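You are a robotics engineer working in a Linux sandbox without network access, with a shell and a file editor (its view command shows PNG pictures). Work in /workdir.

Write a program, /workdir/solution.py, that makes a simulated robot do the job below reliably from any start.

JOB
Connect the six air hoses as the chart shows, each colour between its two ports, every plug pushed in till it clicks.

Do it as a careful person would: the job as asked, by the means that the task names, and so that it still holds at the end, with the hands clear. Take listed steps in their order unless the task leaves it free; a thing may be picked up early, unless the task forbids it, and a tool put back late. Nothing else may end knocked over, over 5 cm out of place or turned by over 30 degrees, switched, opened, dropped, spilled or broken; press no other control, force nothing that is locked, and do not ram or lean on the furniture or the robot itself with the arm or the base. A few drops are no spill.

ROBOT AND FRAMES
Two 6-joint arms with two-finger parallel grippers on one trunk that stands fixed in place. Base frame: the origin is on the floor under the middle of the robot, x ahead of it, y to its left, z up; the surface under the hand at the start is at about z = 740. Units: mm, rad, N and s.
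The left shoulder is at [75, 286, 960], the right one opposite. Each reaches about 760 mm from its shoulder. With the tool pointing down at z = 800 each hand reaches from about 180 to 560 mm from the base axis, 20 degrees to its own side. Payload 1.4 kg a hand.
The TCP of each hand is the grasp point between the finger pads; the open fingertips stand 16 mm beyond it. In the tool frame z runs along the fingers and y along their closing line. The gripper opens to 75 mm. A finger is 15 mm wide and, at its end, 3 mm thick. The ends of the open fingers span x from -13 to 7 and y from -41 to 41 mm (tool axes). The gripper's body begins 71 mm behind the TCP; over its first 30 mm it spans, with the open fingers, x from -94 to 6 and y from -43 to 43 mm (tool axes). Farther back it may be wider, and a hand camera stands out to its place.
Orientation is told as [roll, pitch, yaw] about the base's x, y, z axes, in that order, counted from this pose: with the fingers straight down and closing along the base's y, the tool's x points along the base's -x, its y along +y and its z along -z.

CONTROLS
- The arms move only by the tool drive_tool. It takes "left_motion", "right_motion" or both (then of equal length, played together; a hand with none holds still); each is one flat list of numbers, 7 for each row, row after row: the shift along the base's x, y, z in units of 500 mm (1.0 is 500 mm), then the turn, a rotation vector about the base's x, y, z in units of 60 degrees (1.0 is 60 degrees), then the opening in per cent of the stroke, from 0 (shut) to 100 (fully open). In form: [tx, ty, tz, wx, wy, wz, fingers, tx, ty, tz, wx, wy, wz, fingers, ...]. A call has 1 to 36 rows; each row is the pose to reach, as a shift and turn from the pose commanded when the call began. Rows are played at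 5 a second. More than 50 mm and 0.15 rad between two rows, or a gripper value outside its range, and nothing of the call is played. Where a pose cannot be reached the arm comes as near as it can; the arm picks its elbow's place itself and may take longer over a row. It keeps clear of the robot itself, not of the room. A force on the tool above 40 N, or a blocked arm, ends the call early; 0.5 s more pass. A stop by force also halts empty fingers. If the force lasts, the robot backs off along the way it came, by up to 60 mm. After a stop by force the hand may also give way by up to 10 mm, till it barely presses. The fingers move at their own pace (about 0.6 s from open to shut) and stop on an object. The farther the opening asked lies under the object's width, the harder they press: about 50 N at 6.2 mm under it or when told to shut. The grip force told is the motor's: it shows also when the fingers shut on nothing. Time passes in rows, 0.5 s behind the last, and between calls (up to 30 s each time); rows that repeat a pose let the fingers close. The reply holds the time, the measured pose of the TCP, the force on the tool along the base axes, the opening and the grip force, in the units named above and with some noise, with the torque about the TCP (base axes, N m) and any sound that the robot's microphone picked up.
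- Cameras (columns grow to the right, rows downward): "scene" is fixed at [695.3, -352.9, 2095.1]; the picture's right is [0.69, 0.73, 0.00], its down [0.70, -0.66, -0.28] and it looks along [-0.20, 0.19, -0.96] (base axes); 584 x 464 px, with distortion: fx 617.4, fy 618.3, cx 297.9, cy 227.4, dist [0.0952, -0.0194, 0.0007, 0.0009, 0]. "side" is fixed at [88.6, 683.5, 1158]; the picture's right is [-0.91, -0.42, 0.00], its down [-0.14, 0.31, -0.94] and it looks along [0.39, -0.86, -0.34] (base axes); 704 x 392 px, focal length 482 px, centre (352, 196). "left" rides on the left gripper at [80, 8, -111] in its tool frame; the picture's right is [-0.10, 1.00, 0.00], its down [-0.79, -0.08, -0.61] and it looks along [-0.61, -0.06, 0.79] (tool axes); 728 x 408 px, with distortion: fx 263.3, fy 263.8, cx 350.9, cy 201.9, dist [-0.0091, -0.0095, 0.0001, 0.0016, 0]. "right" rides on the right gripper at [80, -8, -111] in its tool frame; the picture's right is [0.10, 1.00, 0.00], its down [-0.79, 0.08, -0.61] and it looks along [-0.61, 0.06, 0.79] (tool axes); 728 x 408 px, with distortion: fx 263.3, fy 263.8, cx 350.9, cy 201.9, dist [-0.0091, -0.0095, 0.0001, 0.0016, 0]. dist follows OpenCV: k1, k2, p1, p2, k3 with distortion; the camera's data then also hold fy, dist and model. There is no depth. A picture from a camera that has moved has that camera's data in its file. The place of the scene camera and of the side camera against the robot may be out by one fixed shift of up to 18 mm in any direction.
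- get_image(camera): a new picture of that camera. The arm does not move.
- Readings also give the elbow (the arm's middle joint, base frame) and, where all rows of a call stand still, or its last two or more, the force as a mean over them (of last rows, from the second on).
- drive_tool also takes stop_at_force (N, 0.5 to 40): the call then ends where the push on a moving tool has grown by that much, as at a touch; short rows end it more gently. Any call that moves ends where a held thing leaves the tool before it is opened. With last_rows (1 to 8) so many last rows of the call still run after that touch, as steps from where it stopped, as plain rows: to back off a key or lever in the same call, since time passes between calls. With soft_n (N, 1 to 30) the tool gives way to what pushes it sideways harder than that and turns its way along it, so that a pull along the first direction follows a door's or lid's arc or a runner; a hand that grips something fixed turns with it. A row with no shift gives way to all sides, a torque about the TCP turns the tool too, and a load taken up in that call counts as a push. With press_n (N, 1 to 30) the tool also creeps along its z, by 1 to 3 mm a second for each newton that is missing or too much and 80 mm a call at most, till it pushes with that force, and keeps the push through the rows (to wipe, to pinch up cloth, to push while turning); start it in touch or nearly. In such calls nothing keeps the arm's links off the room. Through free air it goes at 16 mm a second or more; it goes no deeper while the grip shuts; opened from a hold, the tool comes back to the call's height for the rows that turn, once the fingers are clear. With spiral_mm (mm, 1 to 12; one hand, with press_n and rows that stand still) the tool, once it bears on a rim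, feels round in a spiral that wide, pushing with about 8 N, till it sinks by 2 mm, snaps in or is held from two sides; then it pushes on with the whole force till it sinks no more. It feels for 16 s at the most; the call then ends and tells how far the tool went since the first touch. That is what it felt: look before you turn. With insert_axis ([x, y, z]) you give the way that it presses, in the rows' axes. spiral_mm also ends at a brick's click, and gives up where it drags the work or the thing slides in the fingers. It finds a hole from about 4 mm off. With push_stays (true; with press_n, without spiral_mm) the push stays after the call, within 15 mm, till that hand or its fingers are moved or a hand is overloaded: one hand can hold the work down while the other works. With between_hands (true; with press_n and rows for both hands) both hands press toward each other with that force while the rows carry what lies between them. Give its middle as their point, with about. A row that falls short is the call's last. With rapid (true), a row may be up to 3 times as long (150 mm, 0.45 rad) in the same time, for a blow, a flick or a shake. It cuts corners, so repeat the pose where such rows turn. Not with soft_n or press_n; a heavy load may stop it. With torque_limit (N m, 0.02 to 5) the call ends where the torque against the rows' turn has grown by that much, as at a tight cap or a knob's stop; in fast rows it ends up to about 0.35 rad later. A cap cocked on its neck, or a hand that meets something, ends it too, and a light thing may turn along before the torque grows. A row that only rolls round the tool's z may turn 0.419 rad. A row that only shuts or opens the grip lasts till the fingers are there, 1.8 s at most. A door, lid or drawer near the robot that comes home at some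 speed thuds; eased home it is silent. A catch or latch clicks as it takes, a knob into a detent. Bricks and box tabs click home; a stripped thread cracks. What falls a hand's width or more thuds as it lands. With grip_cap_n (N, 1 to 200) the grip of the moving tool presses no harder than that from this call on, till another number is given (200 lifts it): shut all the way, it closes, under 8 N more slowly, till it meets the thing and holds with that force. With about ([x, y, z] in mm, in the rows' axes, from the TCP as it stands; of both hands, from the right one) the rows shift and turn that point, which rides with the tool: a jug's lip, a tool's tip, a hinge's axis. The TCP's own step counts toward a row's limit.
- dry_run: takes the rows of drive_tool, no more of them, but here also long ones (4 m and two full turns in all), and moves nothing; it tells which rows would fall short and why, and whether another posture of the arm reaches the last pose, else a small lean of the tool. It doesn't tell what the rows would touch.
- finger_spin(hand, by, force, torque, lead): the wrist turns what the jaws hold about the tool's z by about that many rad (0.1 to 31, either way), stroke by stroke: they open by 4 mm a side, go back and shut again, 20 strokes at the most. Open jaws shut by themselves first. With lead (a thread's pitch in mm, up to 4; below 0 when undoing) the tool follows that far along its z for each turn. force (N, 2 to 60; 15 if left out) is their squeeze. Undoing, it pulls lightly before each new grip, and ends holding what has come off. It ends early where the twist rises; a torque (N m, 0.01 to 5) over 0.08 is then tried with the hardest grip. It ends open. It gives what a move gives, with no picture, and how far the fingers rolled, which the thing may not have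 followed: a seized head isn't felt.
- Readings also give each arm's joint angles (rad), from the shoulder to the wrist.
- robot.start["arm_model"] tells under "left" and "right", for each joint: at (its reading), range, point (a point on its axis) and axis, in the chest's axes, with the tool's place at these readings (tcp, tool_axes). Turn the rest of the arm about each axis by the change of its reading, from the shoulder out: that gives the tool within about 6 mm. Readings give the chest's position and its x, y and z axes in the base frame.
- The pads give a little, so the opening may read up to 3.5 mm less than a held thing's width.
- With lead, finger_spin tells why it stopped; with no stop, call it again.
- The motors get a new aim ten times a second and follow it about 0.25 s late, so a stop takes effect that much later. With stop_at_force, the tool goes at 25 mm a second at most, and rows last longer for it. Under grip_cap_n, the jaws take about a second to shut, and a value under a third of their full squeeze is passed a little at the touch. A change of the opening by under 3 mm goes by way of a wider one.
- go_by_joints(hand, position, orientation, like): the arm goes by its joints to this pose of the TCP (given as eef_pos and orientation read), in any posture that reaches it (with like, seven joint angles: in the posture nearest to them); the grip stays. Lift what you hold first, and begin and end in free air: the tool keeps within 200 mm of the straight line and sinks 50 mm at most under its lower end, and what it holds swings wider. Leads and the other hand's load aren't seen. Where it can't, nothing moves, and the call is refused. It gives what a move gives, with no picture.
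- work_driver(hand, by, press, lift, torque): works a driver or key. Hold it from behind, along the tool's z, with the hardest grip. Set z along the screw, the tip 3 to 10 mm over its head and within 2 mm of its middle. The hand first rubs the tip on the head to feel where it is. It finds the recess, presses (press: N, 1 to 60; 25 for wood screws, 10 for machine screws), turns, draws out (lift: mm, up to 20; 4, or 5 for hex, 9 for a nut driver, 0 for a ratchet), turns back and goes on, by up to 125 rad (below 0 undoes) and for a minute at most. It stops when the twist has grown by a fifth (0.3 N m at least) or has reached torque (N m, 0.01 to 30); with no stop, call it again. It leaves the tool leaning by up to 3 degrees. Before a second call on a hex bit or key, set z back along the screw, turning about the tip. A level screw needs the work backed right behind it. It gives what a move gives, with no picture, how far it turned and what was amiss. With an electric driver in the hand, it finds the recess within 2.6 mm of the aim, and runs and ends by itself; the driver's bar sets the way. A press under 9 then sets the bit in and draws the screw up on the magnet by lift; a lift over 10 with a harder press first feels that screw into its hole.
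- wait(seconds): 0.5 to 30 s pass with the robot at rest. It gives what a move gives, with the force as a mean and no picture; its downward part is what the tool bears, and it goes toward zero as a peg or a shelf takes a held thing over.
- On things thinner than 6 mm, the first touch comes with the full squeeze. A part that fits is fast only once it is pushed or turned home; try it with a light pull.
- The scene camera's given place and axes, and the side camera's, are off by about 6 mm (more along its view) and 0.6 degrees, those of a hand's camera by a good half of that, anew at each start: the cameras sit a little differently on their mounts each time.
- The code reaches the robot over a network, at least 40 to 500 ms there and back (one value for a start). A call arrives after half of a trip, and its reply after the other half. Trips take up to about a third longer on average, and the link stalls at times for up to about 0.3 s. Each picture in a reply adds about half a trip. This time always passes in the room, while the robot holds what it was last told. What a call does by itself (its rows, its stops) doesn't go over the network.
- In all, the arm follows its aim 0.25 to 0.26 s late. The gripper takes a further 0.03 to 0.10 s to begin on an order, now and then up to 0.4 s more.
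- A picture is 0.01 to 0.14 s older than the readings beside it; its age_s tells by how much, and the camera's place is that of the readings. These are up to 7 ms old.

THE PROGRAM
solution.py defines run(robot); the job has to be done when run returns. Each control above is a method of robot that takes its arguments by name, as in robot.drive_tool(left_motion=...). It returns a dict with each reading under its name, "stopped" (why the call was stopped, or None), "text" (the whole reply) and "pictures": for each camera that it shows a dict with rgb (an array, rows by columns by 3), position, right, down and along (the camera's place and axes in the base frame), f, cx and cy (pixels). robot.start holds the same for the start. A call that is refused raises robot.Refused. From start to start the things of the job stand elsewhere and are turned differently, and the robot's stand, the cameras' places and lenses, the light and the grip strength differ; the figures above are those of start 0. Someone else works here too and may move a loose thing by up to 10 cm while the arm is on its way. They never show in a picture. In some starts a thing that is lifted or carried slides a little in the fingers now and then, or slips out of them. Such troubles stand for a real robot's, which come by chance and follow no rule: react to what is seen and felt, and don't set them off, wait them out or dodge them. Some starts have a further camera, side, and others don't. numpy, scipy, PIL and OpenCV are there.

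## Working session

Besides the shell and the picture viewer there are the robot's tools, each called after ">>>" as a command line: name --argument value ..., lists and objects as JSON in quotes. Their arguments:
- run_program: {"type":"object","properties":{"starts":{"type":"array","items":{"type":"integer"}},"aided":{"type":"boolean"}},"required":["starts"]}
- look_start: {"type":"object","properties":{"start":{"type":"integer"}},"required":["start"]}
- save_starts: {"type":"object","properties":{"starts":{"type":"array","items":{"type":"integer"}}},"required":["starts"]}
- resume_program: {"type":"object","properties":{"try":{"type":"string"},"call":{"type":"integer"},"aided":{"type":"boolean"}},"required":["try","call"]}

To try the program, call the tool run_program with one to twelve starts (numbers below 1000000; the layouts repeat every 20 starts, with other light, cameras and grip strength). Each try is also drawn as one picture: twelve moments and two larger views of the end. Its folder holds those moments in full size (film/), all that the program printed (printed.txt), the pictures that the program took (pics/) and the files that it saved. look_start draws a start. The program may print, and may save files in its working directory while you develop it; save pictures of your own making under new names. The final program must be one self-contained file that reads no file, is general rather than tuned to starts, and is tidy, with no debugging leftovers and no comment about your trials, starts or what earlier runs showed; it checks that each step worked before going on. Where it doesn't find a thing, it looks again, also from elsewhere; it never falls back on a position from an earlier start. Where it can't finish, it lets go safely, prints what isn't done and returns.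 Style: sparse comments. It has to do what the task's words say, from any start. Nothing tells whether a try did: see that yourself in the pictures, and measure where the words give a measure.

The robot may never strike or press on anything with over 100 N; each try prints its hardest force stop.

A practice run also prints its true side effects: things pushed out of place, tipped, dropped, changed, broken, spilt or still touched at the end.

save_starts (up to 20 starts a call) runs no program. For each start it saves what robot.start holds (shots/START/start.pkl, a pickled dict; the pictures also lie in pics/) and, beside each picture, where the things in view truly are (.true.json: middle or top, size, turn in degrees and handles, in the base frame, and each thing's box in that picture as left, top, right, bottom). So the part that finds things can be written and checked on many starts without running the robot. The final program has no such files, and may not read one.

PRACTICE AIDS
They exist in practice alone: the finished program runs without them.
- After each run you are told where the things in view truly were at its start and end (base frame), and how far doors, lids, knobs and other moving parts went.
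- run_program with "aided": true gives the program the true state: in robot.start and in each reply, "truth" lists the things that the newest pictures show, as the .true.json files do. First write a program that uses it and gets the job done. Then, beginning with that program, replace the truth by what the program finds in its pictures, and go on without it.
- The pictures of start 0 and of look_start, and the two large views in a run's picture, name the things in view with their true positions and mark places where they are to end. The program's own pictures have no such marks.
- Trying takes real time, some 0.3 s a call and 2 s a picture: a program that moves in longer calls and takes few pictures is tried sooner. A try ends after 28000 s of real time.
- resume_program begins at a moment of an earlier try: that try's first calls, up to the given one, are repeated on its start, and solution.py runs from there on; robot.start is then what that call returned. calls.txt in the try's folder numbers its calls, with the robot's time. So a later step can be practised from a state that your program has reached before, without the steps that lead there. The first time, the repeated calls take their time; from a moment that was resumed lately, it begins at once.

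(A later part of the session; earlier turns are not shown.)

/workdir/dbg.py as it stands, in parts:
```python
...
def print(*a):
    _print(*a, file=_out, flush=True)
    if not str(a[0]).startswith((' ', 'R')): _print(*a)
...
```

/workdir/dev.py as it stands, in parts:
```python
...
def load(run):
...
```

```bash
cd /workdir; cat src/f_job.py
```

```text
HELD, NOSE_BIAS = 12.4, np.array([.6, 0, -1.1])


def twin_of(line):
    return next((other for other in CHART if other[0] == line[0] and other != line), None)


class Job:
    def __init__(self, robot):
        self.rack = Rack()
        self.hands = [Hand(robot, side, self.rack) for side in ('left', 'right')]
        self.hand = self.hands[1]
        self.faults = robot.Refused, ValueError
        self.order = CHART
        self.places = {line: (PORTS[line[1]] + PORTS[line[2]]) / 2 for line in CHART}
        self.troubles = {line: 0 for line in CHART}
        self.moves = {line: 0 for line in CHART}
        self.spots = {port: [] for port in PORTS}
        self.before = {colour: [] for colour in COLOURS}
        self.missed = []

    def park(self, hand):
        p, R = hand.read()
        aims = [(p + [-30, 0, 890 - p[2]], R)] if p[2] < 880 else []
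        hand.drive(aims + [(np.array([330, 350. * hand.sign, 1000]), attitude(0))], step=48)

    def use(self, hand):
        if hand is not self.hand:
            self.park(self.hand)
        self.hand = hand
        return hand

    def by_side(self, y):
        """The hands, the nearer to this place first; the working hand is favoured."""
        y = y - self.hands[0].error[1]
        return sorted(self.hands, key=lambda hand: -hand.sign * y - 45 * (hand is self.hand))

    def prepare(self, hand):
        """Finds the rack with this hand's camera, and the fingertips in its picture."""
        self.use(hand)
        for x, y, z, pitch in ((380, 120, 900, 18), (350, 40, 910, 20), (380, 200, 900, 18), (400, 80, 930, 10)):
            hand.drive([(np.array([x, y * hand.sign, z], float), attitude(pitch))], opening=0)
            if hand.look().placed:
                break
        else:
            return False
        views = []
        for x, y, z in ((-150, 330, 150), (-110, 400, 140), (-190, 250, 160), (-170, 150, 170), (-140, 380, 190)):
            hand.fly((np.array([x, y * hand.sign, z], float), attitude(0)), opening=STROKE)
            views.append(hand.look())
            hand.grip(35)
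            views.append(hand.look())
            if hand.gauge_fingers(views):
                break
        print(' fingers', len(views), hand.mount, hand.told_mount)  # dbg
        return True

    def survey(self, y, x=-180.):
        """Pictures from four sides of a place; ports that they show bare count as free again."""
        TAG[0] = 'survey'  # dbg
        y = np.clip(y, -290, 290)
        hand = self.use(self.by_side(y)[0])
        side = 1 if hand.pose()[0][1] > y else -1
        views = []
        for ahead, aside, z in ((50, 85, 160), (-48, 60, 175), (-48, -85, 175), (50, -60, 160)):
            hand.fly((np.array([x + ahead, y + aside * side, z]), attitude(0)), opening=0, step=48)
            views.append(hand.look())
        views = [view for view in views if view.placed] or views
        for line in CHART:
            for port in self.rack.filled & set(line[1:]):
                if self.rack.bareness(views, port) - max(0, plug_score(views, line[0], seated(port).pose[None], .4)[0]) > .36:
                    print('R bare', port)  # dbg
                    self.rack.filled.remove(port)
                    self.places[line] = PORTS[port]
        return views

    def inspect(self):
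        """Looks at all ports; after a pop that left none bare, the plug that stands out most is done again."""
        filled, popped = set(self.rack.filled), any(hand.popped for hand in self.hands)
        views = [view for y in (190, -190) for view in self.survey(y)]
        if popped and filled and filled == self.rack.filled:
            fits = {port: fit_plug([view for view in views if abs(view.p[1] - PORTS[port]) < 230], seated(port).colour,
                                   seated(port).pose, [4, .7, .7, .04, .03]) for port in filled}
            port = min(fits, key=lambda port: fits[port].p[0])
            print(' depths', {port: fit.p[0].round(1) for port, fit in fits.items()})  # dbg
            if fits[port].p[0] < -19:
                print('R stands out', port)  # dbg
                self.rack.filled.remove(port)
        for hand in self.hands:
            hand.popped = False

    def locate_hoses(self, views):
        """Notes where each hose lies, and the order in which they get least in each other's way."""
        scene = Scene(views, [])
        plugs = {}
        for colour in COLOURS:
            lines = [line for line in CHART if line[0] == colour]
            found = sorted([plug for plug in scene.plugs if plug.colour == colour][:2 * len(lines)], key=lambda p: -p.p[1])
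            if len(found) >= 2 * len(lines) - 1:
                plugs[lines[-1]], plugs[lines[0]] = found[-2:], found[:2]
        ways = {line: np.vstack([[plug.p, *scene.way(plug)[:40, :3]] for plug in plugs[line]]) for line in plugs}
        costs = {line: [] for line in CHART}
        for line in plugs:
            self.places[line] = np.mean([plug.p[1] for plug in plugs[line]])
            for plug in plugs[line]:
                poses = np.array([plug.pose, landing(plug, self.ports(line, False)[int(scene.is_left(plug))])])
                costs[line].append({other: (hindrance(poses, other).sum(),
                                            nearness(poses, ways[other], 16).max(1) @ [5, 3] if other in ways else 0)
                                    for other in CHART if other != line})
        self.order = min(permutations(CHART), key=lambda order: sum(
            min((sum(option[other][other in order[k:]] for other in option) for option in costs[line]), default=0)
            for k, line in enumerate(order)))
        print(' places', list(self.places.values()), [line[1] for line in self.order])  # dbg

    def ports(self, line, filled):
        return sorted((port for port in line[1:] if (port in self.rack.filled) == filled), key=PORTS.get) if line else []

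    def options(self, scene, line):
        """The loose plugs in the scene that may go to a port of this line, each with its port."""
        free, twin = self.ports(line, False), twin_of(line)
        loose, twin_free = [plug for plug in scene.plugs if plug.colour == line[0]], self.ports(twin, False)
        print(' loose', [np.r_[plug.pose, plug.score] for plug in loose])  # dbg
        if len(free) == 1:
            doubt, plug = scene.mate(self.ports(line, True)[0], self.before[line[0]] if twin_free else [], not twin_free)
            print(' mate', doubt, plug and plug.pose, plug and plug.score)  # dbg
            if doubt < (.6 if twin_free else .8) + .025 * self.troubles[line]:
                return [(plug, free[0])]
            return [(plug, free[0]) for plug in loose[:1] if not twin_free]
        if len(twin_free) == 1:
            doubt, taken = scene.mate(self.ports(twin, True)[0], [])
            loose = [plug for plug in loose if plug is not taken and (
                doubt < .6 or any(scene.link(plug, other)[0] < .4 for other in loose if other is not plug))]
        elif twin_free:
            loose = [plug for plug in loose
                     if abs(plug.p[1] - self.places[line]) < abs(plug.p[1] - self.places[twin]) + 30]
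        return [(plug, free[int(scene.is_left(plug))]) for plug in loose if free]

    def seek(self, line):
        """Looks where the hose was last, then from elsewhere; gives the scene and the options in it."""
        y = self.places[line]
        for y, x in ((y, -180), (y + 45, -160), (y - 45, -200), (240, -180), (0, -180), (-240, -180)):
            scene = Scene(self.survey(y, x), self.rack.filled, [line[0]])
            options = self.options(scene, line)
            if options:
                return scene, options
        return None, []

    def hand_for(self, grasp, port, to_port):
        """A hand that reaches the grasp and, if asked, the port."""
        for hand in self.by_side((grasp.p[1] + 2 * PORTS[port]) / 3):
            if hand.reaches(grasp.p, grasp.R) and (
                    not to_port or hand.reaches(np.array([-24., PORTS[port], 55]), attitude(grasp.pitch), spare=14)):
                return hand

    def cheapest(self, grasps, port, connect, extra):
        """The best of the grasps that a hand reaches, as cost, grasp and hand."""
        costs = [grasp.cost + extra + 6 * sum(np.linalg.norm(grasp.p - place) < 12 for place in self.missed) for grasp in grasps]
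        for cost, k, to_port in sorted((cost + 4 * (not to_port), k, to_port)
                                       for k, cost in enumerate(costs) for to_port in {True, connect}):
            hand = self.hand_for(grasps[k], port, to_port)
            if hand:
                g = grasps[k]; print(' plan', port, connect, hand.side, 'part', g.part.pose, 'score %.2f cost %.1f met %.1f hit %.1f in %.1f' % (g.part.score, cost, g.met, g.hit, g.way_in), g.along, g.pitch, g.roll, g.opening, g.aside, g.turned, 'entry', g.entry)  # dbg
                return cost, grasps[k], hand
        return np.inf, None, None

    def aim_again(self, hand, grasp, spread):
        """Looks, and moves the grasp to where its plug now shows; False if it doesn't show."""
        view, part = hand.look(), grasp.part
        if not part.score:
            return True
        plug = fit_plug([view], part.colour, part.pose, [spread, spread, .8, .04 * spread, .03], .8)
        print(' refit', plug.pose, '%.2f' % plug.score)  # dbg
        if plug.score < .5:
            pushed = fit_plug([view], part.colour, part.pose, [6, 6, 1.5, .25, .1], .8)
            print(' wide', pushed.pose, '%.2f' % pushed.score)  # dbg
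            if pushed.score > max(.55, plug.score + .15):
                plug = pushed
        if plug.score > .42:
            grasp.put_on(plug)
        return plug.score > .3

    def pick(self, hand, grasp):
        """Comes down shut, slides over the part so that hanging hoses go aside, opens and grips."""
        TAG[0] = 'pick'  # dbg
        above = grasp.p + grasp.entry
        hand.fly((above + [-10, 0, 100], grasp.R), (above + 57 * EZ, grasp.R), opening=0)
        if not self.aim_again(hand, grasp, 2):
            return False
        if not hand.steer(grasp.p + grasp.entry + RISE * EZ, grasp.R, step=12):
            return False
        if grasp.entry.any() and not hand.steer(grasp.p + RISE * EZ, grasp.R):
            return False
        hand.grip(grasp.opening)
        self.aim_again(hand, grasp, 2.5 if grasp.entry.any() else 1.2)
        if np.linalg.norm((hand.pose()[0] - grasp.p)[:2]) > 2.5:
            hand.steer(grasp.p + RISE * EZ, grasp.R)
        print(' beside', hand.pose()[0] - grasp.p)  # dbg
        if np.linalg.norm((hand.pose()[0] - grasp.p)[:2]) > 5 or not hand.steer(grasp.p, grasp.R):
            return False
        short = hand.pose()[0] - grasp.p
        print(' short', short, hand.force)  # dbg
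        if np.linalg.norm(short) > 6:
            return False
        if short[2] > 1 and hand.force[2] < 10:
            hand.shift(-min(short[2], 3) * EZ)
        if not hand.grip(0 if grasp.part.score else 2):
            hand.grip(hand.opening)
        hand.look()  # dbg
        print(' width', hand.width)  # dbg
        return abs(hand.width - HELD) < 1 if grasp.part.score else 3.2 < hand.width < 8

    def lifted(self, hand, grasp):
        """The way out from under other hoses and up."""
        p, R = hand.pose()
        p = p + grasp.exit + 4 * EZ
        return [(p, R), (np.r_[p[:2], 85], R)]

    def insert(self, hand, grasp, port):
        """Carries the held plug to the port and pushes it in till it snaps."""
        TAG[0] = 'insert ' + port  # dbg
        p, R = hand.pose()
        nose = R.T @ (grasp.part.at(NOSE) - p) * [1, 0, 1] + NOSE_BIAS
        print(' nose', nose)  # dbg
        R, hole = attitude(grasp.pitch), np.array([0, PORTS[port], HOLE_Z])

        def at(x, y=0., z=0.):
            return hole + [x, y, z] - R @ nose, R

        def nose_at():
            p, axes = hand.pose()
            return p + axes @ nose - hole

        def pressing(aim, depth, force):
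            return hand.loaded((aim[0] + depth * EX, aim[1]), force * EX, nose)

        if not hand.go(*self.lifted(hand, grasp), at(-35, 0, 28), at(-24), at(-15), step=25):
            return False
        for _ in range(3):
            if np.linalg.norm(nose_at()[1:]) < 11 or np.linalg.norm(hand.lag()[:3]) > 40:
                break
            print('R heldoff', nose_at())  # dbg
            if not hand.drive([hand.steered(*at(x, 0, z)) for x, z in ((-35, 20), (-24, 0), (-15, 0))], step=12):
                return False
        hand.snapped = False
        tries, depths = [(0, 0), (0, 2.2), (0, -2.2), (2.2, 0), (-2.2, 0), (0, 5.5)], {}
        while tries:
            y, z = tries.pop(0)
            hand.look()
            if abs(hand.width - HELD) > 1.2 or np.linalg.norm(nose_at()[1:]) > 16:
                return False
            hand.steer(*at(-8, y, z), step=4)
            hand.steer(*at(-3, y, z), step=3)
            hand.look()
            print(' nose at', nose_at())  # dbg
            if np.linalg.norm(nose_at()[1:] - [y, z]) > 4:
                return False
            aim = hand.steered(*at(0, y, z))
            hand.drive([pressing(aim, 2, 1), pressing(aim, 8, 10)], step=4)
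            depths[y, z] = nose_at()[0]
            in_hole = min(6.6, min(depths.values()) + 3.8)
            entered = depths[y, z] > in_hole
            print(' entered', nose_at())  # dbg
            for force in (23, 28, 33) * int(entered):
                if hand.snapped or nose_at()[0] > 22 or not hand.push(pressing(aim, 12, force)):
                    break
                print(' pushed', nose_at(), force, hand.snapped)  # dbg
            if hand.snapped:
                hand.drive([pressing(aim, 12, 0)], step=15)
                return True
            hand.go(at(0, y, z), at(-20, y, z), at(-14), step=12)
            if entered:
                break
            if max(depths.values()) > in_hole:
                tries.insert(0, max(depths, key=depths.get))
        return False

    def lay_down(self, hand, plug, grasp, spots, line):
        """Lays the plug, held by the grasp, at the first of the spots that its hose and the arm allow; gives that spot."""
        TAG[0] = 'lay'  # dbg
        way = self.lifted(hand, grasp)
        (x, y, _), R = way[0]
        p, leash = np.array([np.clip(-170, x - 50, x), y, 22]), .8 * (HOSE + TAIL - grasp.part.behind)
        anchors = [np.array([-BODY - TAIL, PORTS[name], 22]) for name in self.ports(line, True)]
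        for anchor in anchors:
            p = anchor + (p - anchor) * min(1, leash / np.linalg.norm(p - anchor))
        for spot in spots[:400]:
            pose = grasp.laying(plug, spot)
            if (abs(turn_of(pose[1] @ R.T)[2]) < 2.4 and all(np.linalg.norm(pose[0] - anchor) < leash for anchor in anchors)
                    and not intrusion(pose[0] + HULLS[24] @ pose[1].T, self.rack.filled) and hand.reaches(*pose)):
                p, R = pose
                print(' spot', spot)  # dbg
                break
        if hand.go(*way, (np.r_[p[:2], 85], R), (p + 12 * EZ, R), step=25, stop_at_force=14):
            hand.steer(p, R)
        else:
            self.lower(hand)
        return spot

    def lower(self, hand):
        p, R = hand.pose()
        hand.go((np.r_[min(p[0], -80), p[1:]], R), (np.r_[min(p[0], -80), p[1], min(p[2], 30)], R), stop_at_force=10)

    def let_go(self, hand, opening):
        """Opens, draws back, and shuts on the air to make sure that nothing came along."""
        for opening in (opening, 55, STROKE):
            hand.grip(opening)
            p, R = hand.pose()
            way = [(p - 45 * R[:, 2], R), (np.r_[min(p[0] - 40, -90), p[1], 140], R)]
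            hand.go(*way if p[0] > -70 or hand.reaches(*way[1]) else [(np.r_[p[:2], 140], R)], step=30)
            hand.grip(0)
            if hand.width < 1.5:
                return
            print('R still held', hand.width)  # dbg
            self.lower(hand)
        hand.grip(STROKE)

    def plan(self, scene, options, line):
        """The cheapest next step, as cost, grasp, hand, plug, port and whether it connects or only moves the plug."""
        crowded = len(self.ports(twin_of(line), False)) == 2 and abs(self.places[line] - self.places[twin_of(line)]) < 220
        plans = []
        for connect in (True, False):
            for plug, port in options:
                bias = abs(plug.p[1] - PORTS[port]) / 120 - 4 * plug.score - 4 * (crowded and port == line[2])
                if not self.ports(line, True):
                    bias += scene.hindered(landing(plug, port))
                grasps, extra = ((scene.plug_grasps(plug, port), max(0, .45 - plug.score) * 60) if connect else
                                 (scene.holds(plug, port), 6 + 3 * self.moves[line]))
                plans.append((bias, *self.cheapest(grasps, port, connect, extra), plug, port, connect))
            if min(plan[1] for plan in plans) < 7:
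                break
        return min(plans, key=lambda plan: plan[0] + plan[1])[1:]

    def advance(self, line):
        """Tries to connect one more plug of the line's hose, or to lay it clear for that."""
        scene, options = self.seek(line)
        if not options:
            print('R unseen', line)  # dbg
            return False
        cost, grasp, hand, plug, port, connect = self.plan(scene, options, line)
        if not hand or cost > 6 and not self.ports(line, True) and not self.troubles[line]:
            print('R later', line, 'cost %.1f' % cost)  # dbg
            self.troubles[line] += 2
            return False
        self.before[line[0]] = scene.plugs
        grasp.exit = scene.way_out(plug, grasp)
        print(' exit', grasp.exit)  # dbg
        place, on_plug, opening = grasp.p, grasp.part is plug, 23
        held = self.pick(self.use(hand), grasp)
        if held and connect and self.insert(hand, grasp, port):
            self.rack.filled.add(port)
            self.places[line] = (3 * PORTS[port] + sum(PORTS[name] for name in line[1:])) / 5
        else:
            self.missed.append(place)
            self.moves[line] = max(-1, self.moves[line] - 1) if connect else self.moves[line] + held
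            if held and hand.width > 3.2:
                plug = grasp.part if on_plug else plug
                spots = scene.spots(plug, port, grasp.part.behind, self.spots[port])
                if connect and not self.ports(line, True):
                    spots = np.vstack([plug.pose + np.r_[grasp.exit, 0, 0], spots])
                if connect:
                    grasp.exit = -35 * EX
                self.spots[port].append(self.lay_down(hand, plug, grasp, spots, line))
                self.places[line] = (hand.pose()[0][1] + self.places[line]) / 2
                opening = 42
        self.let_go(hand, opening)
        print('R', port, hand.side[0], 'cost %.1f' % cost, 'connect' if connect else 'move', '' if held else 'MISSED', 'in' if port in self.rack.filled else 'FAILED' if connect else '', 't=%.0f' % hand.reply['clock'], 'POP' * hand.popped)  # dbg
        return port in self.rack.filled

    def attempt(self, step, *args):
        """Takes a step; if it breaks off, puts down what is held."""
        try:
            return step(*args)
        except self.faults as fault:
            print('A step broke off:', fault)
            if self.hand.opening < 3 < self.hand.width:
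                self.lower(self.hand)
            self.let_go(self.hand, 42)
            return False

    def begin(self):
        for hand in self.hands[::-1]:
            self.park(hand)
        views = []
        for hand in self.hands[::-1]:
            if not self.prepare(hand):
                print('The %s hand cannot find the rack.' % hand.side)
                return False
            views += self.survey(170 * hand.sign)
        self.locate_hoses(views)
        return True

    def connect_all(self):
        """Finishes a begun hose first, puts a troublesome one off for a while, and inspects at the end."""
        inspected = False
        for _ in range(100):
            lines = [line for line in self.order if self.ports(line, False) and self.troubles[line] < 20]
            if not lines and inspected:
                break
            inspected = not lines or any(hand.popped for hand in self.hands)
            if inspected:
                self.attempt(self.inspect)
                continue
            line = min(lines, key=lambda line: self.troubles[line] // 3 - 1.5 * len(self.ports(line, True)))
            if not self.attempt(self.advance, line):
                self.troubles[line] += 1


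def run(robot):
    job = Job(robot)
    if any(job.attempt(job.begin) for _ in range(2)):
        job.connect_all()
    job.park(job.hand)
    for colour, *ports in CHART:
        for port in ports:
            if port not in job.rack.filled:
                print('Not done: no %s plug is in port %s.' % (colour, port))
```

```bash
cd /workdir; cat dbg.py; cat dev.py; python - <<'E'
import pickle
L=pickle.load(open('runs/019_start86/log.pkl','rb'))
print(type(L), len(L))
for e in L[:4]:
    if isinstance(e,dict):
        print({k:(v if k not in('pictures',) else '...') for k,v in e.items()})
    else:
        print([ (x if not isinstance(x,dict) else {k:(v if k not in('pictures','arm_model') else '...') for k,v in x.items()}) for x in e])
E
```

```text
import pickle, time
LOG = []; DR = []
_out = open('debug.txt', 'w')
_print = print
def print(*a):
    _print(*a, file=_out, flush=True)
    if not str(a[0]).startswith((' ', 'R')): _print(*a)
np.set_printoptions(precision=2, suppress=True, linewidth=200)
def rpy(R): return np.degrees(Rotation.from_matrix(R @ DOWN).as_euler('xyz'))
_look, _drive = Hand.look, Hand.drive
_log = open('log.pkl', 'wb')
def keep(d): pickle.dump(d, _log); _log.flush(); LOG.append(0)
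def look(self, *a, **k):
    t = time.process_time()
    v = _look(self, *a, **k)
    keep(dict(n=len(LOG), side=self.side, rgb=cv2.imencode('.png', v.rgb.astype(np.uint8))[1], view={k: x for k, x in v.__dict__.items() if k not in ('rgb', 'maps', 'free')}, mount=self.mount.copy(),
                    reply={k: x for k, x in self.reply.items() if k not in ('pictures', 'arm_model')}, filled=set(self.rack.filled), error=self.error.copy(), tag=TAG[0], truth=TRUTH[0]))
    print('  look', len(LOG) - 1, 'call', CALLS[0], self.side, 'marks', None if v.marks is None else len(v.marks[0]), 'tcp', v.tcp, rpy(v.axes), 'slack', self.error[18:21], self.error[21:] * 57.3, 'cpu %.1f' % (time.process_time() - t))
    return v
def drive(self, aims, *a, **k):
    ok = _drive(self, aims, *a, **k)
    r = self.reply; p, R = self.pose()
    extra = [l for l in r['text'].split('\n') if not l.startswith(('left_', 'right_', 'chest', 'clock', 'left joints', 'right joints', 'stop'))]
    print('  drive call', CALLS[0], 't=%.1f' % r['clock'], self.side, 'at', p, rpy(R), 'lag', self.lag()[:3], self.lag()[3:] * 57.3, 'F', self.force, 'w', self.width, r[self.side + '_finger_force'], k or '', (r['stopped'] or '')[:90], extra or '')
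    return ok
Hand.look, Hand.drive = look, drive
TAG = ['']; CALLS = [0]; TRUTH = [None]
class Spy:
    def __init__(s, r): s._r = r
    def __getattr__(s, n):
        f = getattr(s._r, n)
        if n not in ('drive_tool', 'get_image', 'wait', 'dry_run', 'go_by_joints'): return f
        def g(**k):
            out = f(**k); CALLS[0] += 1
            if out.get('truth'): TRUTH[0] = out['truth']
            if out.get("clock", 0) > 2000: raise SystemError('dev time cap')
            return out
        return g
_run = run
def run(robot):
    try:
        _run(Spy(robot))
    finally:
        import resource; print(' rss', resource.getrusage(0).ru_maxrss // 1024, 'cpu', time.process_time())
import glob, pickle, time, json, sys
for f in sorted(glob.glob('/workdir/src/*.py')): exec(compile(open(f).read(), f, 'exec'))
np.set_printoptions(precision=2,suppress=True,linewidth=180)
def save(name, im, k=1):
    im=np.clip(im,0,255).astype(np.uint8)
    if k!=1: im=cv2.resize(im,None,fx=k,fy=k,interpolation=cv2.INTER_CUBIC if k>1 else cv2.INTER_AREA)
    cv2.imwrite('/workdir/v/'+name+'.png', im[:,:,::-1] if im.ndim==3 else im)
def tile(ims,n):
    h=max(i.shape[0] for i in ims); w=max(i.shape[1] for i in ims)
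    ims=[np.pad(i,((0,h-i.shape[0]),(0,w-i.shape[1]),(0,0))) for i in ims]
    while len(ims)%n: ims.append(np.zeros_like(ims[0]))
    return np.vstack([np.hstack(ims[i:i+n]) for i in range(0,len(ims),n)])
class Lazy(View):
    def __getattr__(s,k):
        if k!='rgb': raise AttributeError(k)
        s.rgb=cv2.imdecode(s.log['rgb'],1).astype(np.float32); return s.rgb
def load(run):
    f=open(f'/workdir/runs/{run}/log.pkl','rb'); L=[]; out=[]
    try:
        while True: L.append(pickle.load(f))
    except Exception: pass
    if isinstance(L[0],list): L=L[0]
    for l in L:
        v=Lazy.__new__(Lazy); v.__dict__.update(l['view']); v.log=l; out.append(v)
    return out
def up(v): return np.ascontiguousarray(v.rgb[::-1,::-1])
def draw(v,plugs,k=2):
    im=cv2.resize(np.clip(v.rgb,0,255).astype(np.uint8),None,fx=k,fy=k,interpolation=cv2.INTER_CUBIC)
    T=[]
    for p in plugs:
        u=(v.project(p.at(np.array([-TAIL,0,NOSE])))+.5)*k-.5; u=[tuple(int(round(a)) for a in b) for b in u]
        cv2.line(im,u[0],u[2],(0,255,0),1); cv2.circle(im,u[2],2,(255,0,255),-1); T.append((u[1],'%.2f'%p.score))
    im=np.ascontiguousarray(im[::-1,::-1])
    for u,t in T: cv2.putText(im,t,(im.shape[1]-u[0]+8,im.shape[0]-u[1]),0,.45,(255,255,255))
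    return im
def truth_plugs(T):
    out=[]
    for t in (T['things'] if isinstance(T,dict) else T):
        if 'plug' in t['name']:
            yaw=np.radians(t['yaw']+90); tl=np.radians(t['tilt']); a=np.array([np.cos(yaw)*np.sin(tl),np.sin(yaw)*np.sin(tl),np.cos(tl)])
            out.append((t['name'].split()[0],np.array(t['centre']),a))
    return out
def origin_of(V):
    "rack origin in the base frame from seated plugs"
    P=np.array([c for v in V[-8:] for n,c,a in truth_plugs(v.log['truth']) if abs(c[2]-785)<1.1 and abs(a[0])>.99])
    best=max((sum(min(abs(c[1]-y0-p) for p in PORTS.values())<1.6 for c in P),y0) for y0 in [c[1]-p for c in P for p in PORTS.values() if abs(c[1]-p)<115])
    d=[c[1]-min(PORTS.values(),key=lambda p:abs(c[1]-best[1]-p)) for c in P]
    return np.array([np.median(P[:,0])+11.3,np.median(d),740])
def held_truth(v,org):
    T=v.log['truth']
    if not T: return None
    c=[(np.linalg.norm(c-org-v.tcp),n,c-org,a) for n,c,a in truth_plugs(T)]
    if not c: return None
    d,n,c,a=min(c,key=lambda x:x[0])
    if d>25: return None
    if a@v.axes[:,0]>0: a=-a
    mid=c-3.3*a
    return n,v.axes.T@(mid-v.tcp),v.axes.T@a
<class 'dict'> 10Traceback (most recent call last):
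  File "<stdin>", line 4, in <module>
KeyError: slice(None, 4, None)
```

```bash
cd /workdir; ls runs/019_start86 | head; ls runs/019_start86/pics | head -8; for d in runs/01[459]_start*; do echo $d $(grep -c "robot's body" $d/debug.txt) $(grep -c "out of reach" $d/debug.txt); done; ls shots | head -30
```

```text
calls.txt
debug.txt
film
film.png
log.pkl
pics
printed.txt
solution.py
000_left.json
000_left.png
000_right.json
000_right.png
000_scene.json
000_scene.png
000_side.json
000_side.png
runs/014_start60 0 25
runs/014_start61 0 3
runs/014_start62 0 2
runs/014_start65 0 15
runs/014_start70 0 20
runs/014_start73 0 9
runs/014_start75 0 3
runs/014_start76 0 3
runs/014_start78 0 20
runs/014_start79 0 0
runs/015_start100 0 38
runs/015_start102 0 2
runs/015_start118 0 7
runs/015_start80 0 20
runs/015_start81 0 0
runs/015_start82 0 2
runs/015_start90 0 18
runs/015_start93 0 6
runs/015_start95 0 3
runs/015_start98 0 16
runs/019_start83 0 0
runs/019_start84 0 0
runs/019_start85 0 10
runs/019_start86 7 8
runs/019_start87 0 12
runs/019_start88 0 8
runs/019_start89 0 0
runs/019_start91 0 6
runs/019_start92 0 3
runs/019_start94 0 3
0
1
10
11
12
13
14
15
16
17
18
19
2
3
4
5
6
7
8
9
```

>>> save_starts --starts '[86]'

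```text
shots/86: start.pkl, pics/000_scene.true.json, pics/000_right.true.json, pics/000_left.true.json, pics/000_side.true.json
```

```bash
cd /workdir; python - <<'E'
import pickle, numpy as np
for s in list(range(20))+[86]:
    d=pickle.load(open(f'shots/{s}/start.pkl','rb'))
    print(s, d['left_eef_pos'], d['right_eef_pos'], d['left_joint angles'], d['left_orientation'])
d=pickle.load(open(f'shots/86/start.pkl','rb'))
print(d['arm_model']['left'])
E
for d in runs/01[459]_start*; do echo $d $(sed -n 2p $d/debug.txt | cut -c1-170); done
```

```text
0 [266.3, 66.8, 998.9] [320.0, -230.9, 999.2] [0.752, 0.269, 0.0, 1.443, 1.424, 1.574, 0.749] [0.0, -0.007, -0.005]
1 [263.4, 70.9, 999.1] [298.8, -148.9, 999.3] [0.745, 0.25, 0.0, 1.466, 1.422, 1.566, 0.74] [-0.007, 0.002, -0.003]
2 [307.2, 128.8, 999.5] [264.7, -71.7, 999.4] [0.527, 0.253, 0.0, 1.461, 1.424, 1.562, 0.522] [-0.01, 0.002, -0.005]
3 [263.1, 72.3, 999.5] [319.4, -277.4, 999.1] [0.742, 0.244, 0.0, 1.473, 1.421, 1.566, 0.737] [-0.007, 0.002, -0.005]
4 [260.4, 86.5, 999.1] [297.1, -152.7, 999.3] [0.721, 0.199, 0.0, 1.529, 1.408, 1.574, 0.717] [0.0, -0.007, -0.003]
5 [330.9, 215.0, 999.5] [267.7, -56.2, 999.6] [0.262, 0.208, 0.0, 1.518, 1.414, 1.566, 0.257] [-0.005, 0.0, -0.005]
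6 [285.2, 171.9, 999.6] [265.1, -69.5, 999.3] [0.443, 0.106, 0.0, 1.637, 1.405, 1.569, 0.438] [0.001, 0.007, -0.005]
7 [260.8, 85.4, 998.9] [303.8, -141.4, 999.7] [0.723, 0.202, 0.0, 1.524, 1.41, 1.574, 0.717] [0.0, -0.005, -0.006]
8 [305.0, 250.0, 1032.9] [271.3, -33.3, 999.6] [0.168, 0.098, 0.0, 1.511, 1.531, 1.566, 0.164] [-0.005, 0.0, -0.004]
9 [266.2, 67.1, 998.9] [288.6, -168.4, 999.0] [0.752, 0.267, 0.0, 1.443, 1.426, 1.574, 0.749] [0.0, -0.007, -0.004]
10 [325.6, 222.2, 999.4] [266.5, -58.2, 999.8] [0.243, 0.18, 0.0, 1.552, 1.408, 1.564, 0.237] [-0.007, 0.0, -0.005]
11 [262.7, 80.0, 999.0] [305.6, -137.7, 999.3] [0.731, 0.223, 0.0, 1.499, 1.414, 1.576, 0.728] [0.002, -0.007, -0.004]
12 [258.9, 86.8, 999.1] [292.6, -161.4, 999.3] [0.723, 0.202, 0.0, 1.524, 1.421, 1.576, 0.719] [0.007, 0.002, -0.005]
13 [329.2, 218.3, 999.2] [281.9, -430.8, 997.9] [0.253, 0.194, 0.0, 1.534, 1.407, 1.564, 0.248] [-0.007, -0.004, -0.005]
14 [321.7, 229.0, 999.1] [274.3, -9.9, 999.5] [0.227, 0.157, 0.0, 1.578, 1.401, 1.566, 0.222] [-0.005, -0.002, -0.005]
15 [296.4, 154.5, 999.3] [258.8, -90.7, 1020.1] [0.483, 0.175, 0.0, 1.559, 1.414, 1.578, 0.478] [0.009, 0.002, -0.005]
16 [313.5, 115.7, 999.5] [305.8, -135.1, 999.5] [0.552, 0.3, 0.0, 1.401, 1.436, 1.564, 0.55] [-0.008, 0.0, -0.003]
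17 [288.3, 167.2, 1032.4] [306.1, -132.3, 999.2] [0.45, 0.134, 0.0, 1.475, 1.531, 1.564, 0.447] [-0.009, 0.0, -0.003]
18 [285.5, 174.5, 999.0] [269.3, -46.0, 999.6] [0.438, 0.096, 0.0, 1.649, 1.395, 1.573, 0.435] [0.0, -0.002, -0.004]
19 [290.3, 164.1, 999.2] [261.8, -81.9, 999.3] [0.457, 0.131, 0.0, 1.609, 1.4, 1.566, 0.452] [-0.005, 0.0, -0.005]
86 [223.9, 279.8, 796.7] [264.7, -71.0, 999.3] [0.241, 0.182, 0.0, 2.484, 0.586, 1.653, -0.129] [0.068, 0.119, -0.37]
{'at': [0.24033, 0.18099, 0.0, 2.48308, 0.58661, 1.6537, -0.12968], 'range': [[-2.58309, 3.01942], [-1.53589, 2.05949], [0.0, 0.0], [0.03491, 3.05433], [-1.53589, 1.53589], [0.03491, 3.10669], [-2.05949, 2.05949]], 'point': [[60.0, 300.0, -40.9], [79.4, 295.2, 0.0], [79.4, 295.2, 0.0], [125.6, 283.9, 259.7], [286.7, 244.4, 69.7], [317.0, 237.0, -8.2], [275.9, 250.1, -38.9]], 'axis': [[0.0, 0.0, -1.0], [0.238, 0.9713, 0.0], [0.0, 0.0, 0.0], [0.238, 0.9713, 0.0], [0.238, 0.9713, 0.0], [0.9655, -0.2366, -0.1089], [0.0857, -0.1062, 0.9906]], 'slides': [False, False, False, False, False, False, False], 'tcp': [223.9, 279.8, -163.4], 'tool_axes': [[-0.9256, 0.3594, 0.1186], [0.3687, 0.9271, 0.0675], [-0.0857, 0.1062, -0.9906]]}
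runs/014_start60 drive call 2 t=3.5 left at [-197.9 350.6 259.3] [ 0.4 -0.52 0.11] lag [ 2.9 -0.6 0.7] [-0.4 0.52 -0.12] F [-3.8 -1.1 -1.5] w 74.9 0.0 {'step': 48}
runs/014_start61 drive call 2 t=3.1 left at [-195.1 350.4 260.8] [ 0.11 -0.29 -0.11] lag [ 0.1 -0.4 -0.8] [-0.11 0.29 0.11] F [-2.6 -0.3 -2.4] w 75.0 0.1 {'step': 48}
runs/014_start62 drive call 2 t=4.4 left at [-195.8 352.6 258.3] [ 0.29 -0.06 0.11] lag [ 0.8 -2.6 1.7] [-0.29 0.06 -0.11] F [-2. 0.1 -2.2] w 75.0 0.0 {'step': 48}
runs/014_start65 drive call 2 t=4.1 left at [-194.9 352.1 258.2] [0.29 0.11 0.11] lag [-0.1 -2.1 1.8] [-0.29 -0.11 -0.11] F [-2.3 0. -1.1] w 75.1 0.1 {'step': 48}
runs/014_start70 drive call 2 t=3.6 left at [-195.1 350.1 259.3] [-0.06 -0.17 0.23] lag [ 0.1 -0.1 0.7] [ 0.06 0.17 -0.23] F [-3.4 -0.3 -2. ] w 75.0 0.0 {'step': 48}
runs/014_start73 drive call 2 t=3.6 left at [-194.7 350.1 260.6] [0.11 0.17 0.11] lag [-0.3 -0.1 -0.6] [-0.11 -0.17 -0.11] F [-3. -1. -1.9] w 74.9 0.0 {'step': 48}
runs/014_start75 drive call 2 t=3.7 left at [-195.9 350.2 260.7] [0.29 0. 0.29] lag [ 0.9 -0.2 -0.7] [-0.29 -0. -0.29] F [-1.8 0.1 -1.6] w 75.0 0.1 {'step': 48}
runs/014_start76 drive call 2 t=3.9 left at [-196.6 350.7 260. ] [ 0.4 -0.34 0.17] lag [ 1.6 -0.7 0. ] [-0.4 0.34 -0.17] F [-3.6 -1.3 -2.2] w 75.0 0.0 {'step': 48}
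runs/014_start78 drive call 2 t=4.0 left at [-194.7 349.4 255.2] [ 0.23 -0.11 0. ] lag [-0.3 0.6 4.8] [-0.23 0.11 -0. ] F [-2.4 0. -1.5] w 74.9 0.1 {'step': 48}
runs/014_start79 drive call 2 t=3.9 left at [-195. 350.1 258.6] [ 0.52 -0.11 0.29] lag [ 0. -0.1 1.4] [-0.52 0.11 -0.29] F [-0.9 -0.7 -1.1] w 75.0 0.0 {'step': 48}
runs/015_start100 drive call 2 t=3.7 left at [-197. 352.3 258.8] [ 0.29 -0.29 0.23] lag [ 2. -2.3 1.2] [-0.29 0.29 -0.23] F [-2.3 -0.6 -1.7] w 74.9 0.1 {'step': 48}
runs/015_start102 drive call 2 t=3.7 left at [-193. 350.6 260.3] [ 0.4 -0.11 0.17] lag [-2. -0.6 -0.3] [-0.4 0.11 -0.17] F [-2.8 -0.4 -1.8] w 75.0 0.0 {'step': 48}
runs/015_start118 drive call 2 t=3.5 left at [-194.9 348.4 258.5] [ 0.4 -0.23 0. ] lag [-0.1 1.6 1.5] [-0.4 0.23 -0. ] F [-1.9 -0.5 -1.7] w 75.0 0.0 {'step': 48}
runs/015_start80 drive call 2 t=2.5 left at [-194.6 350.2 260.6] [ 0.11 -0.4 -0.23] lag [-0.4 -0.2 -0.6] [-0.11 0.4 0.23] F [-3.8 -0.1 -1.4] w 75.0 0.0 {'step': 48}
runs/015_start81 drive call 2 t=4.0 left at [-195.5 350.2 261.2] [ 0.4 -0.11 0.11] lag [ 0.5 -0.2 -1.2] [-0.4 0.11 -0.12] F [-2.7 0. -0.6] w 74.9 0.0 {'step': 48}
runs/015_start82 drive call 2 t=3.8 left at [-195.5 351.7 260.6] [ 0.17 -0.11 0.23] lag [ 0.5 -1.7 -0.6] [-0.17 0.11 -0.23] F [-2.6 -0.6 -1.9] w 74.9 0.1 {'step': 48}
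runs/015_start90 drive call 2 t=3.7 left at [-196.2 349.3 261. ] [ 0.23 -0.29 0.23] lag [ 1.2 0.7 -1. ] [-0.23 0.29 -0.23] F [-2.6 -0.5 -2.4] w 75.0 0.1 {'step': 48}
runs/015_start93 drive call 2 t=2.9 left at [-193.1 350.6 260.5] [ 0.11 -0.29 -0. ] lag [-1.9 -0.6 -0.5] [-0.11 0.29 -0. ] F [-2.4 -0.9 -0.8] w 75.1 0.0 {'step': 48}
runs/015_start95 drive call 2 t=4.1 left at [-195.8 351.8 262.8] [0.29 0.17 0.4 ] lag [ 0.8 -1.8 -2.8] [-0.29 -0.17 -0.4 ] F [-0.8 -0.6 0.2] w 75.1 0.3 {'step': 48}
runs/015_start98 drive call 2 t=3.0 left at [-194.1 350.8 259.1] [ 0.17 -0.29 0.11] lag [-0.9 -0.8 0.9] [-0.17 0.29 -0.12] F [-3.8 -1.2 -2.2] w 74.9 0.1 {'step': 48}
runs/019_start83 drive call 2 t=3.5 left at [-196.9 351.2 259.4] [ 0.11 -0.4 0.29] lag [ 1.9 -1.2 0.6] [-0.12 0.4 -0.29] F [-2.7 -1.7 -1.8] w 75.0 0.0 {'step': 48}
runs/019_start84 drive call 2 t=3.6 left at [-194.6 350.9 260.6] [ 0.11 -0.17 0.11] lag [-0.4 -0.9 -0.6] [-0.11 0.17 -0.11] F [-3. -0.7 -2.3] w 75.0 0.1 {'step': 48}
runs/019_start85 drive call 2 t=4.1 left at [-196.5 351.1 260.7] [-0.11 -0.29 0.23] lag [ 1.5 -1.1 -0.7] [ 0.11 0.29 -0.23] F [-2.9 -1.2 -0.7] w 74.9 0.2 {'step': 48}
runs/019_start86 drive call 2 t=3.0 left at [-296. 276.4 97.4] [ 4.58 2.12 -21.6 ] lag [101. 73.6 162.6] [-4.93 -1.23 21.67] F [ 5.9 -0.5 -4.3] w 75.1 0.0 {'step': 48} ["left
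runs/019_start87 drive call 2 t=3.8 left at [-194.2 348.6 259.5] [ 0.4 -0.29 0.29] lag [-0.8 1.4 0.5] [-0.4 0.29 -0.29] F [-2.1 -0.8 -1.7] w 75.0 0.0 {'step': 48}
runs/019_start88 drive call 2 t=3.5 left at [-194.1 350.3 259.2] [-0.11 -0.23 0.23] lag [-0.9 -0.3 0.8] [ 0.11 0.23 -0.23] F [-2.6 -0.1 -2.1] w 75.0 0.0 {'step': 48}
runs/019_start89 drive call 2 t=4.3 left at [-193.7 350.7 260.9] [ 0.52 -0.29 0.17] lag [-1.3 -0.7 -0.9] [-0.52 0.29 -0.17] F [-2.6 -1.8 -1. ] w 75.0 0.1 {'step': 48}
runs/019_start91 drive call 2 t=3.5 left at [-196.1 351.4 260.2] [ 0.4 -0.11 0.29] lag [ 1.1 -1.4 -0.2] [-0.4 0.11 -0.29] F [-2.9 -0.4 -1.9] w 75.1 0.0 {'step': 48}
runs/019_start92 drive call 2 t=4.1 left at [-194.2 350. 261. ] [0.29 0.23 0.4 ] lag [-0.8 0. -1. ] [-0.29 -0.23 -0.4 ] F [-3. -1.2 -1.5] w 75.0 0.1 {'step': 48}
runs/019_start94 drive call 2 t=3.4 left at [-192.2 348.6 260.5] [ 0.34 -0.11 0.23] lag [-2.8 1.4 -0.5] [-0.34 0.11 -0.23] F [-2.4 -0.7 -1.2] w 74.9 0.1 {'step': 48}
```

View /workdir/shots/86/pics/000_side.png

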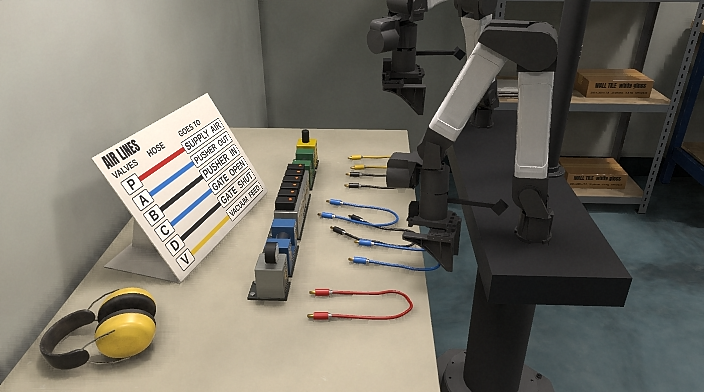

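View /workdir/shots/86/pics/000_scene.png

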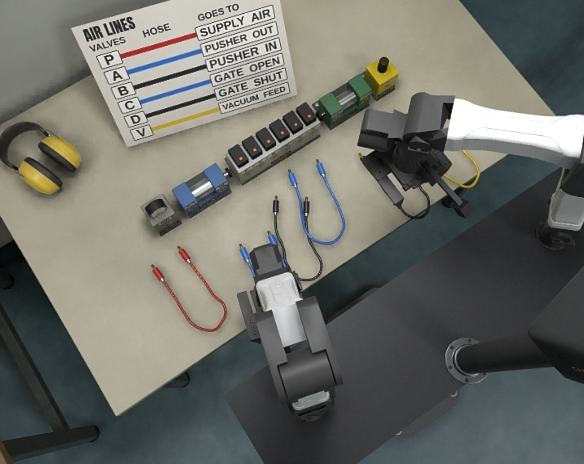

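>>> save_starts --starts '[1000,1001,1002,1003,1004,1005,1006,1007,1008,1009,1010,1011,1012,1013,1014,1015,1016,1017,1018,1019]'

```text
shots/1000: start.pkl, pics/000_scene.true.json, pics/000_right.true.json, pics/000_left.true.json, pics/000_side.true.json
shots/1001: start.pkl, pics/000_scene.true.json, pics/000_right.true.json, pics/000_left.true.json, pics/000_side.true.json
shots/1002: start.pkl, pics/000_scene.true.json, pics/000_right.true.json, pics/000_left.true.json, pics/000_side.true.json
shots/1003: start.pkl, pics/000_scene.true.json, pics/000_right.true.json, pics/000_left.true.json, pics/000_side.true.json
shots/1004: start.pkl, pics/000_scene.true.json, pics/000_right.true.json, pics/000_left.true.json, pics/000_side.true.json
shots/1005: start.pkl, pics/000_scene.true.json, pics/000_right.true.json, pics/000_left.true.json, pics/000_side.true.json
shots/1006: start.pkl, pics/000_scene.true.json, pics/000_right.true.json, pics/000_left.true.json, pics/000_side.true.json
shots/1007: start.pkl, pics/000_scene.true.json, pics/000_right.true.json, pics/000_left.true.json, pics/000_side.true.json
shots/1008: start.pkl, pics/000_scene.true.json, pics/000_right.true.json, pics/000_left.true.json, pics/000_side.true.json
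shots/1009: start.pkl, pics/000_scene.true.json, pics/000_right.true.json, pics/000_left.true.json, pics/000_side.true.json
shots/1010: start.pkl, pics/000_scene.true.json, pics/000_right.true.json, pics/000_left.true.json, pics/000_side.true.json
shots/1011: start.pkl, pics/000_scene.true.json, pics/000_right.true.json, pics/000_left.true.json, pics/000_side.true.json
shots/1012: start.pkl, pics/000_scene.true.json, pics/000_right.true.json, pics/000_left.true.json, pics/000_side.true.json
shots/1013: start.pkl, pics/000_scene.true.json, pics/000_right.true.json, pics/000_left.true.json, pics/000_side.true.json
shots/1014: start.pkl, pics/000_scene.true.json, pics/000_right.true.json, pics/000_left.true.json, pics/000_side.true.json
shots/1015: start.pkl, pics/000_scene.true.json, pics/000_right.true.json, pics/000_left.true.json, pics/000_side.true.json
shots/1016: start.pkl, pics/000_scene.true.json, pics/000_right.true.json, pics/000_left.true.json, pics/000_side.true.json
shots/1017: start.pkl, pics/000_scene.true.json, pics/000_right.true.json, pics/000_left.true.json, pics/000_side.true.json
shots/1018: start.pkl, pics/000_scene.true.json, pics/000_right.true.json, pics/000_left.true.json, pics/000_side.true.json
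shots/1019: start.pkl, pics/000_scene.true.json, pics/000_right.true.json, pics/000_left.true.json, pics/000_side.true.json
```

>>> save_starts --starts '[1020,1021,1022,1023,1024,1025,1026,1027,1028,1029,1030,1031,1032,1033,1034,1035,1036,1037,1038,1039]'

```text
shots/1020: start.pkl, pics/000_scene.true.json, pics/000_right.true.json, pics/000_left.true.json, pics/000_side.true.json
shots/1021: start.pkl, pics/000_scene.true.json, pics/000_right.true.json, pics/000_left.true.json, pics/000_side.true.json
shots/1022: start.pkl, pics/000_scene.true.json, pics/000_right.true.json, pics/000_left.true.json, pics/000_side.true.json
shots/1023: start.pkl, pics/000_scene.true.json, pics/000_right.true.json, pics/000_left.true.json, pics/000_side.true.json
shots/1024: start.pkl, pics/000_scene.true.json, pics/000_right.true.json, pics/000_left.true.json, pics/000_side.true.json
shots/1025: start.pkl, pics/000_scene.true.json, pics/000_right.true.json, pics/000_left.true.json, pics/000_side.true.json
shots/1026: start.pkl, pics/000_scene.true.json, pics/000_right.true.json, pics/000_left.true.json, pics/000_side.true.json
shots/1027: start.pkl, pics/000_scene.true.json, pics/000_right.true.json, pics/000_left.true.json, pics/000_side.true.json
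shots/1028: start.pkl, pics/000_scene.true.json, pics/000_right.true.json, pics/000_left.true.json, pics/000_side.true.json
shots/1029: start.pkl, pics/000_scene.true.json, pics/000_right.true.json, pics/000_left.true.json, pics/000_side.true.json
shots/1030: start.pkl, pics/000_scene.true.json, pics/000_right.true.json, pics/000_left.true.json, pics/000_side.true.json
shots/1031: start.pkl, pics/000_scene.true.json, pics/000_right.true.json, pics/000_left.true.json, pics/000_side.true.json
shots/1032: start.pkl, pics/000_scene.true.json, pics/000_right.true.json, pics/000_left.true.json, pics/000_side.true.json
shots/1033: start.pkl, pics/000_scene.true.json, pics/000_right.true.json, pics/000_left.true.json, pics/000_side.true.json
shots/1034: start.pkl, pics/000_scene.true.json, pics/000_right.true.json, pics/000_left.true.json, pics/000_side.true.json
shots/1035: start.pkl, pics/000_scene.true.json, pics/000_right.true.json, pics/000_left.true.json, pics/000_side.true.json
shots/1036: start.pkl, pics/000_scene.true.json, pics/000_right.true.json, pics/000_left.true.json, pics/000_side.true.json
shots/1037: start.pkl, pics/000_scene.true.json, pics/000_right.true.json, pics/000_left.true.json, pics/000_side.true.json
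shots/1038: start.pkl, pics/000_scene.true.json, pics/000_right.true.json, pics/000_left.true.json, pics/000_side.true.json
shots/1039: start.pkl, pics/000_scene.true.json, pics/000_right.true.json, pics/000_left.true.json, pics/000_side.true.json
```

>>> save_starts --starts '[1040,1041,1042,1043,1044,1045,1046,1047,1048,1049,1050,1051,1052,1053,1054,1055,1056,1057,1058,1059]'

```text
shots/1040: start.pkl, pics/000_scene.true.json, pics/000_right.true.json, pics/000_left.true.json, pics/000_side.true.json
shots/1041: start.pkl, pics/000_scene.true.json, pics/000_right.true.json, pics/000_left.true.json, pics/000_side.true.json
shots/1042: start.pkl, pics/000_scene.true.json, pics/000_right.true.json, pics/000_left.true.json, pics/000_side.true.json
shots/1043: start.pkl, pics/000_scene.true.json, pics/000_right.true.json, pics/000_left.true.json, pics/000_side.true.json
shots/1044: start.pkl, pics/000_scene.true.json, pics/000_right.true.json, pics/000_left.true.json, pics/000_side.true.json
shots/1045: start.pkl, pics/000_scene.true.json, pics/000_right.true.json, pics/000_left.true.json, pics/000_side.true.json
shots/1046: start.pkl, pics/000_scene.true.json, pics/000_right.true.json, pics/000_left.true.json, pics/000_side.true.json
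shots/1047: start.pkl, pics/000_scene.true.json, pics/000_right.true.json, pics/000_left.true.json, pics/000_side.true.json
shots/1048: start.pkl, pics/000_scene.true.json, pics/000_right.true.json, pics/000_left.true.json, pics/000_side.true.json
shots/1049: start.pkl, pics/000_scene.true.json, pics/000_right.true.json, pics/000_left.true.json, pics/000_side.true.json
shots/1050: start.pkl, pics/000_scene.true.json, pics/000_right.true.json, pics/000_left.true.json, pics/000_side.true.json
shots/1051: start.pkl, pics/000_scene.true.json, pics/000_right.true.json, pics/000_left.true.json, pics/000_side.true.json
shots/1052: start.pkl, pics/000_scene.true.json, pics/000_right.true.json, pics/000_left.true.json, pics/000_side.true.json
shots/1053: start.pkl, pics/000_scene.true.json, pics/000_right.true.json, pics/000_left.true.json, pics/000_side.true.json
shots/1054: start.pkl, pics/000_scene.true.json, pics/000_right.true.json, pics/000_left.true.json, pics/000_side.true.json
shots/1055: start.pkl, pics/000_scene.true.json, pics/000_right.true.json, pics/000_left.true.json, pics/000_side.true.json
shots/1056: start.pkl, pics/000_scene.true.json, pics/000_right.true.json, pics/000_left.true.json, pics/000_side.true.json
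shots/1057: start.pkl, pics/000_scene.true.json, pics/000_right.true.json, pics/000_left.true.json, pics/000_side.true.json
shots/1058: start.pkl, pics/000_scene.true.json, pics/000_right.true.json, pics/000_left.true.json, pics/000_side.true.json
shots/1059: start.pkl, pics/000_scene.true.json, pics/000_right.true.json, pics/000_left.true.json, pics/000_side.true.json
```

>>> save_starts --starts '[1060,1061,1062,1063,1064,1065,1066,1067,1068,1069,1070,1071,1072,1073,1074,1075,1076,1077,1078,1079]'

```text
shots/1060: start.pkl, pics/000_scene.true.json, pics/000_right.true.json, pics/000_left.true.json, pics/000_side.true.json
shots/1061: start.pkl, pics/000_scene.true.json, pics/000_right.true.json, pics/000_left.true.json, pics/000_side.true.json
shots/1062: start.pkl, pics/000_scene.true.json, pics/000_right.true.json, pics/000_left.true.json, pics/000_side.true.json
shots/1063: start.pkl, pics/000_scene.true.json, pics/000_right.true.json, pics/000_left.true.json, pics/000_side.true.json
shots/1064: start.pkl, pics/000_scene.true.json, pics/000_right.true.json, pics/000_left.true.json, pics/000_side.true.json
shots/1065: start.pkl, pics/000_scene.true.json, pics/000_right.true.json, pics/000_left.true.json, pics/000_side.true.json
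shots/1066: start.pkl, pics/000_scene.true.json, pics/000_right.true.json, pics/000_left.true.json, pics/000_side.true.json
shots/1067: start.pkl, pics/000_scene.true.json, pics/000_right.true.json, pics/000_left.true.json, pics/000_side.true.json
shots/1068: start.pkl, pics/000_scene.true.json, pics/000_right.true.json, pics/000_left.true.json, pics/000_side.true.json
shots/1069: start.pkl, pics/000_scene.true.json, pics/000_right.true.json, pics/000_left.true.json, pics/000_side.true.json
shots/1070: start.pkl, pics/000_scene.true.json, pics/000_right.true.json, pics/000_left.true.json, pics/000_side.true.json
shots/1071: start.pkl, pics/000_scene.true.json, pics/000_right.true.json, pics/000_left.true.json, pics/000_side.true.json
shots/1072: start.pkl, pics/000_scene.true.json, pics/000_right.true.json, pics/000_left.true.json, pics/000_side.true.json
shots/1073: start.pkl, pics/000_scene.true.json, pics/000_right.true.json, pics/000_left.true.json, pics/000_side.true.json
shots/1074: start.pkl, pics/000_scene.true.json, pics/000_right.true.json, pics/000_left.true.json, pics/000_side.true.json
shots/1075: start.pkl, pics/000_scene.true.json, pics/000_right.true.json, pics/000_left.true.json, pics/000_side.true.json
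shots/1076: start.pkl, pics/000_scene.true.json, pics/000_right.true.json, pics/000_left.true.json, pics/000_side.true.json
shots/1077: start.pkl, pics/000_scene.true.json, pics/000_right.true.json, pics/000_left.true.json, pics/000_side.true.json
shots/1078: start.pkl, pics/000_scene.true.json, pics/000_right.true.json, pics/000_left.true.json, pics/000_side.true.json
shots/1079: start.pkl, pics/000_scene.true.json, pics/000_right.true.json, pics/000_left.true.json, pics/000_side.true.json
```

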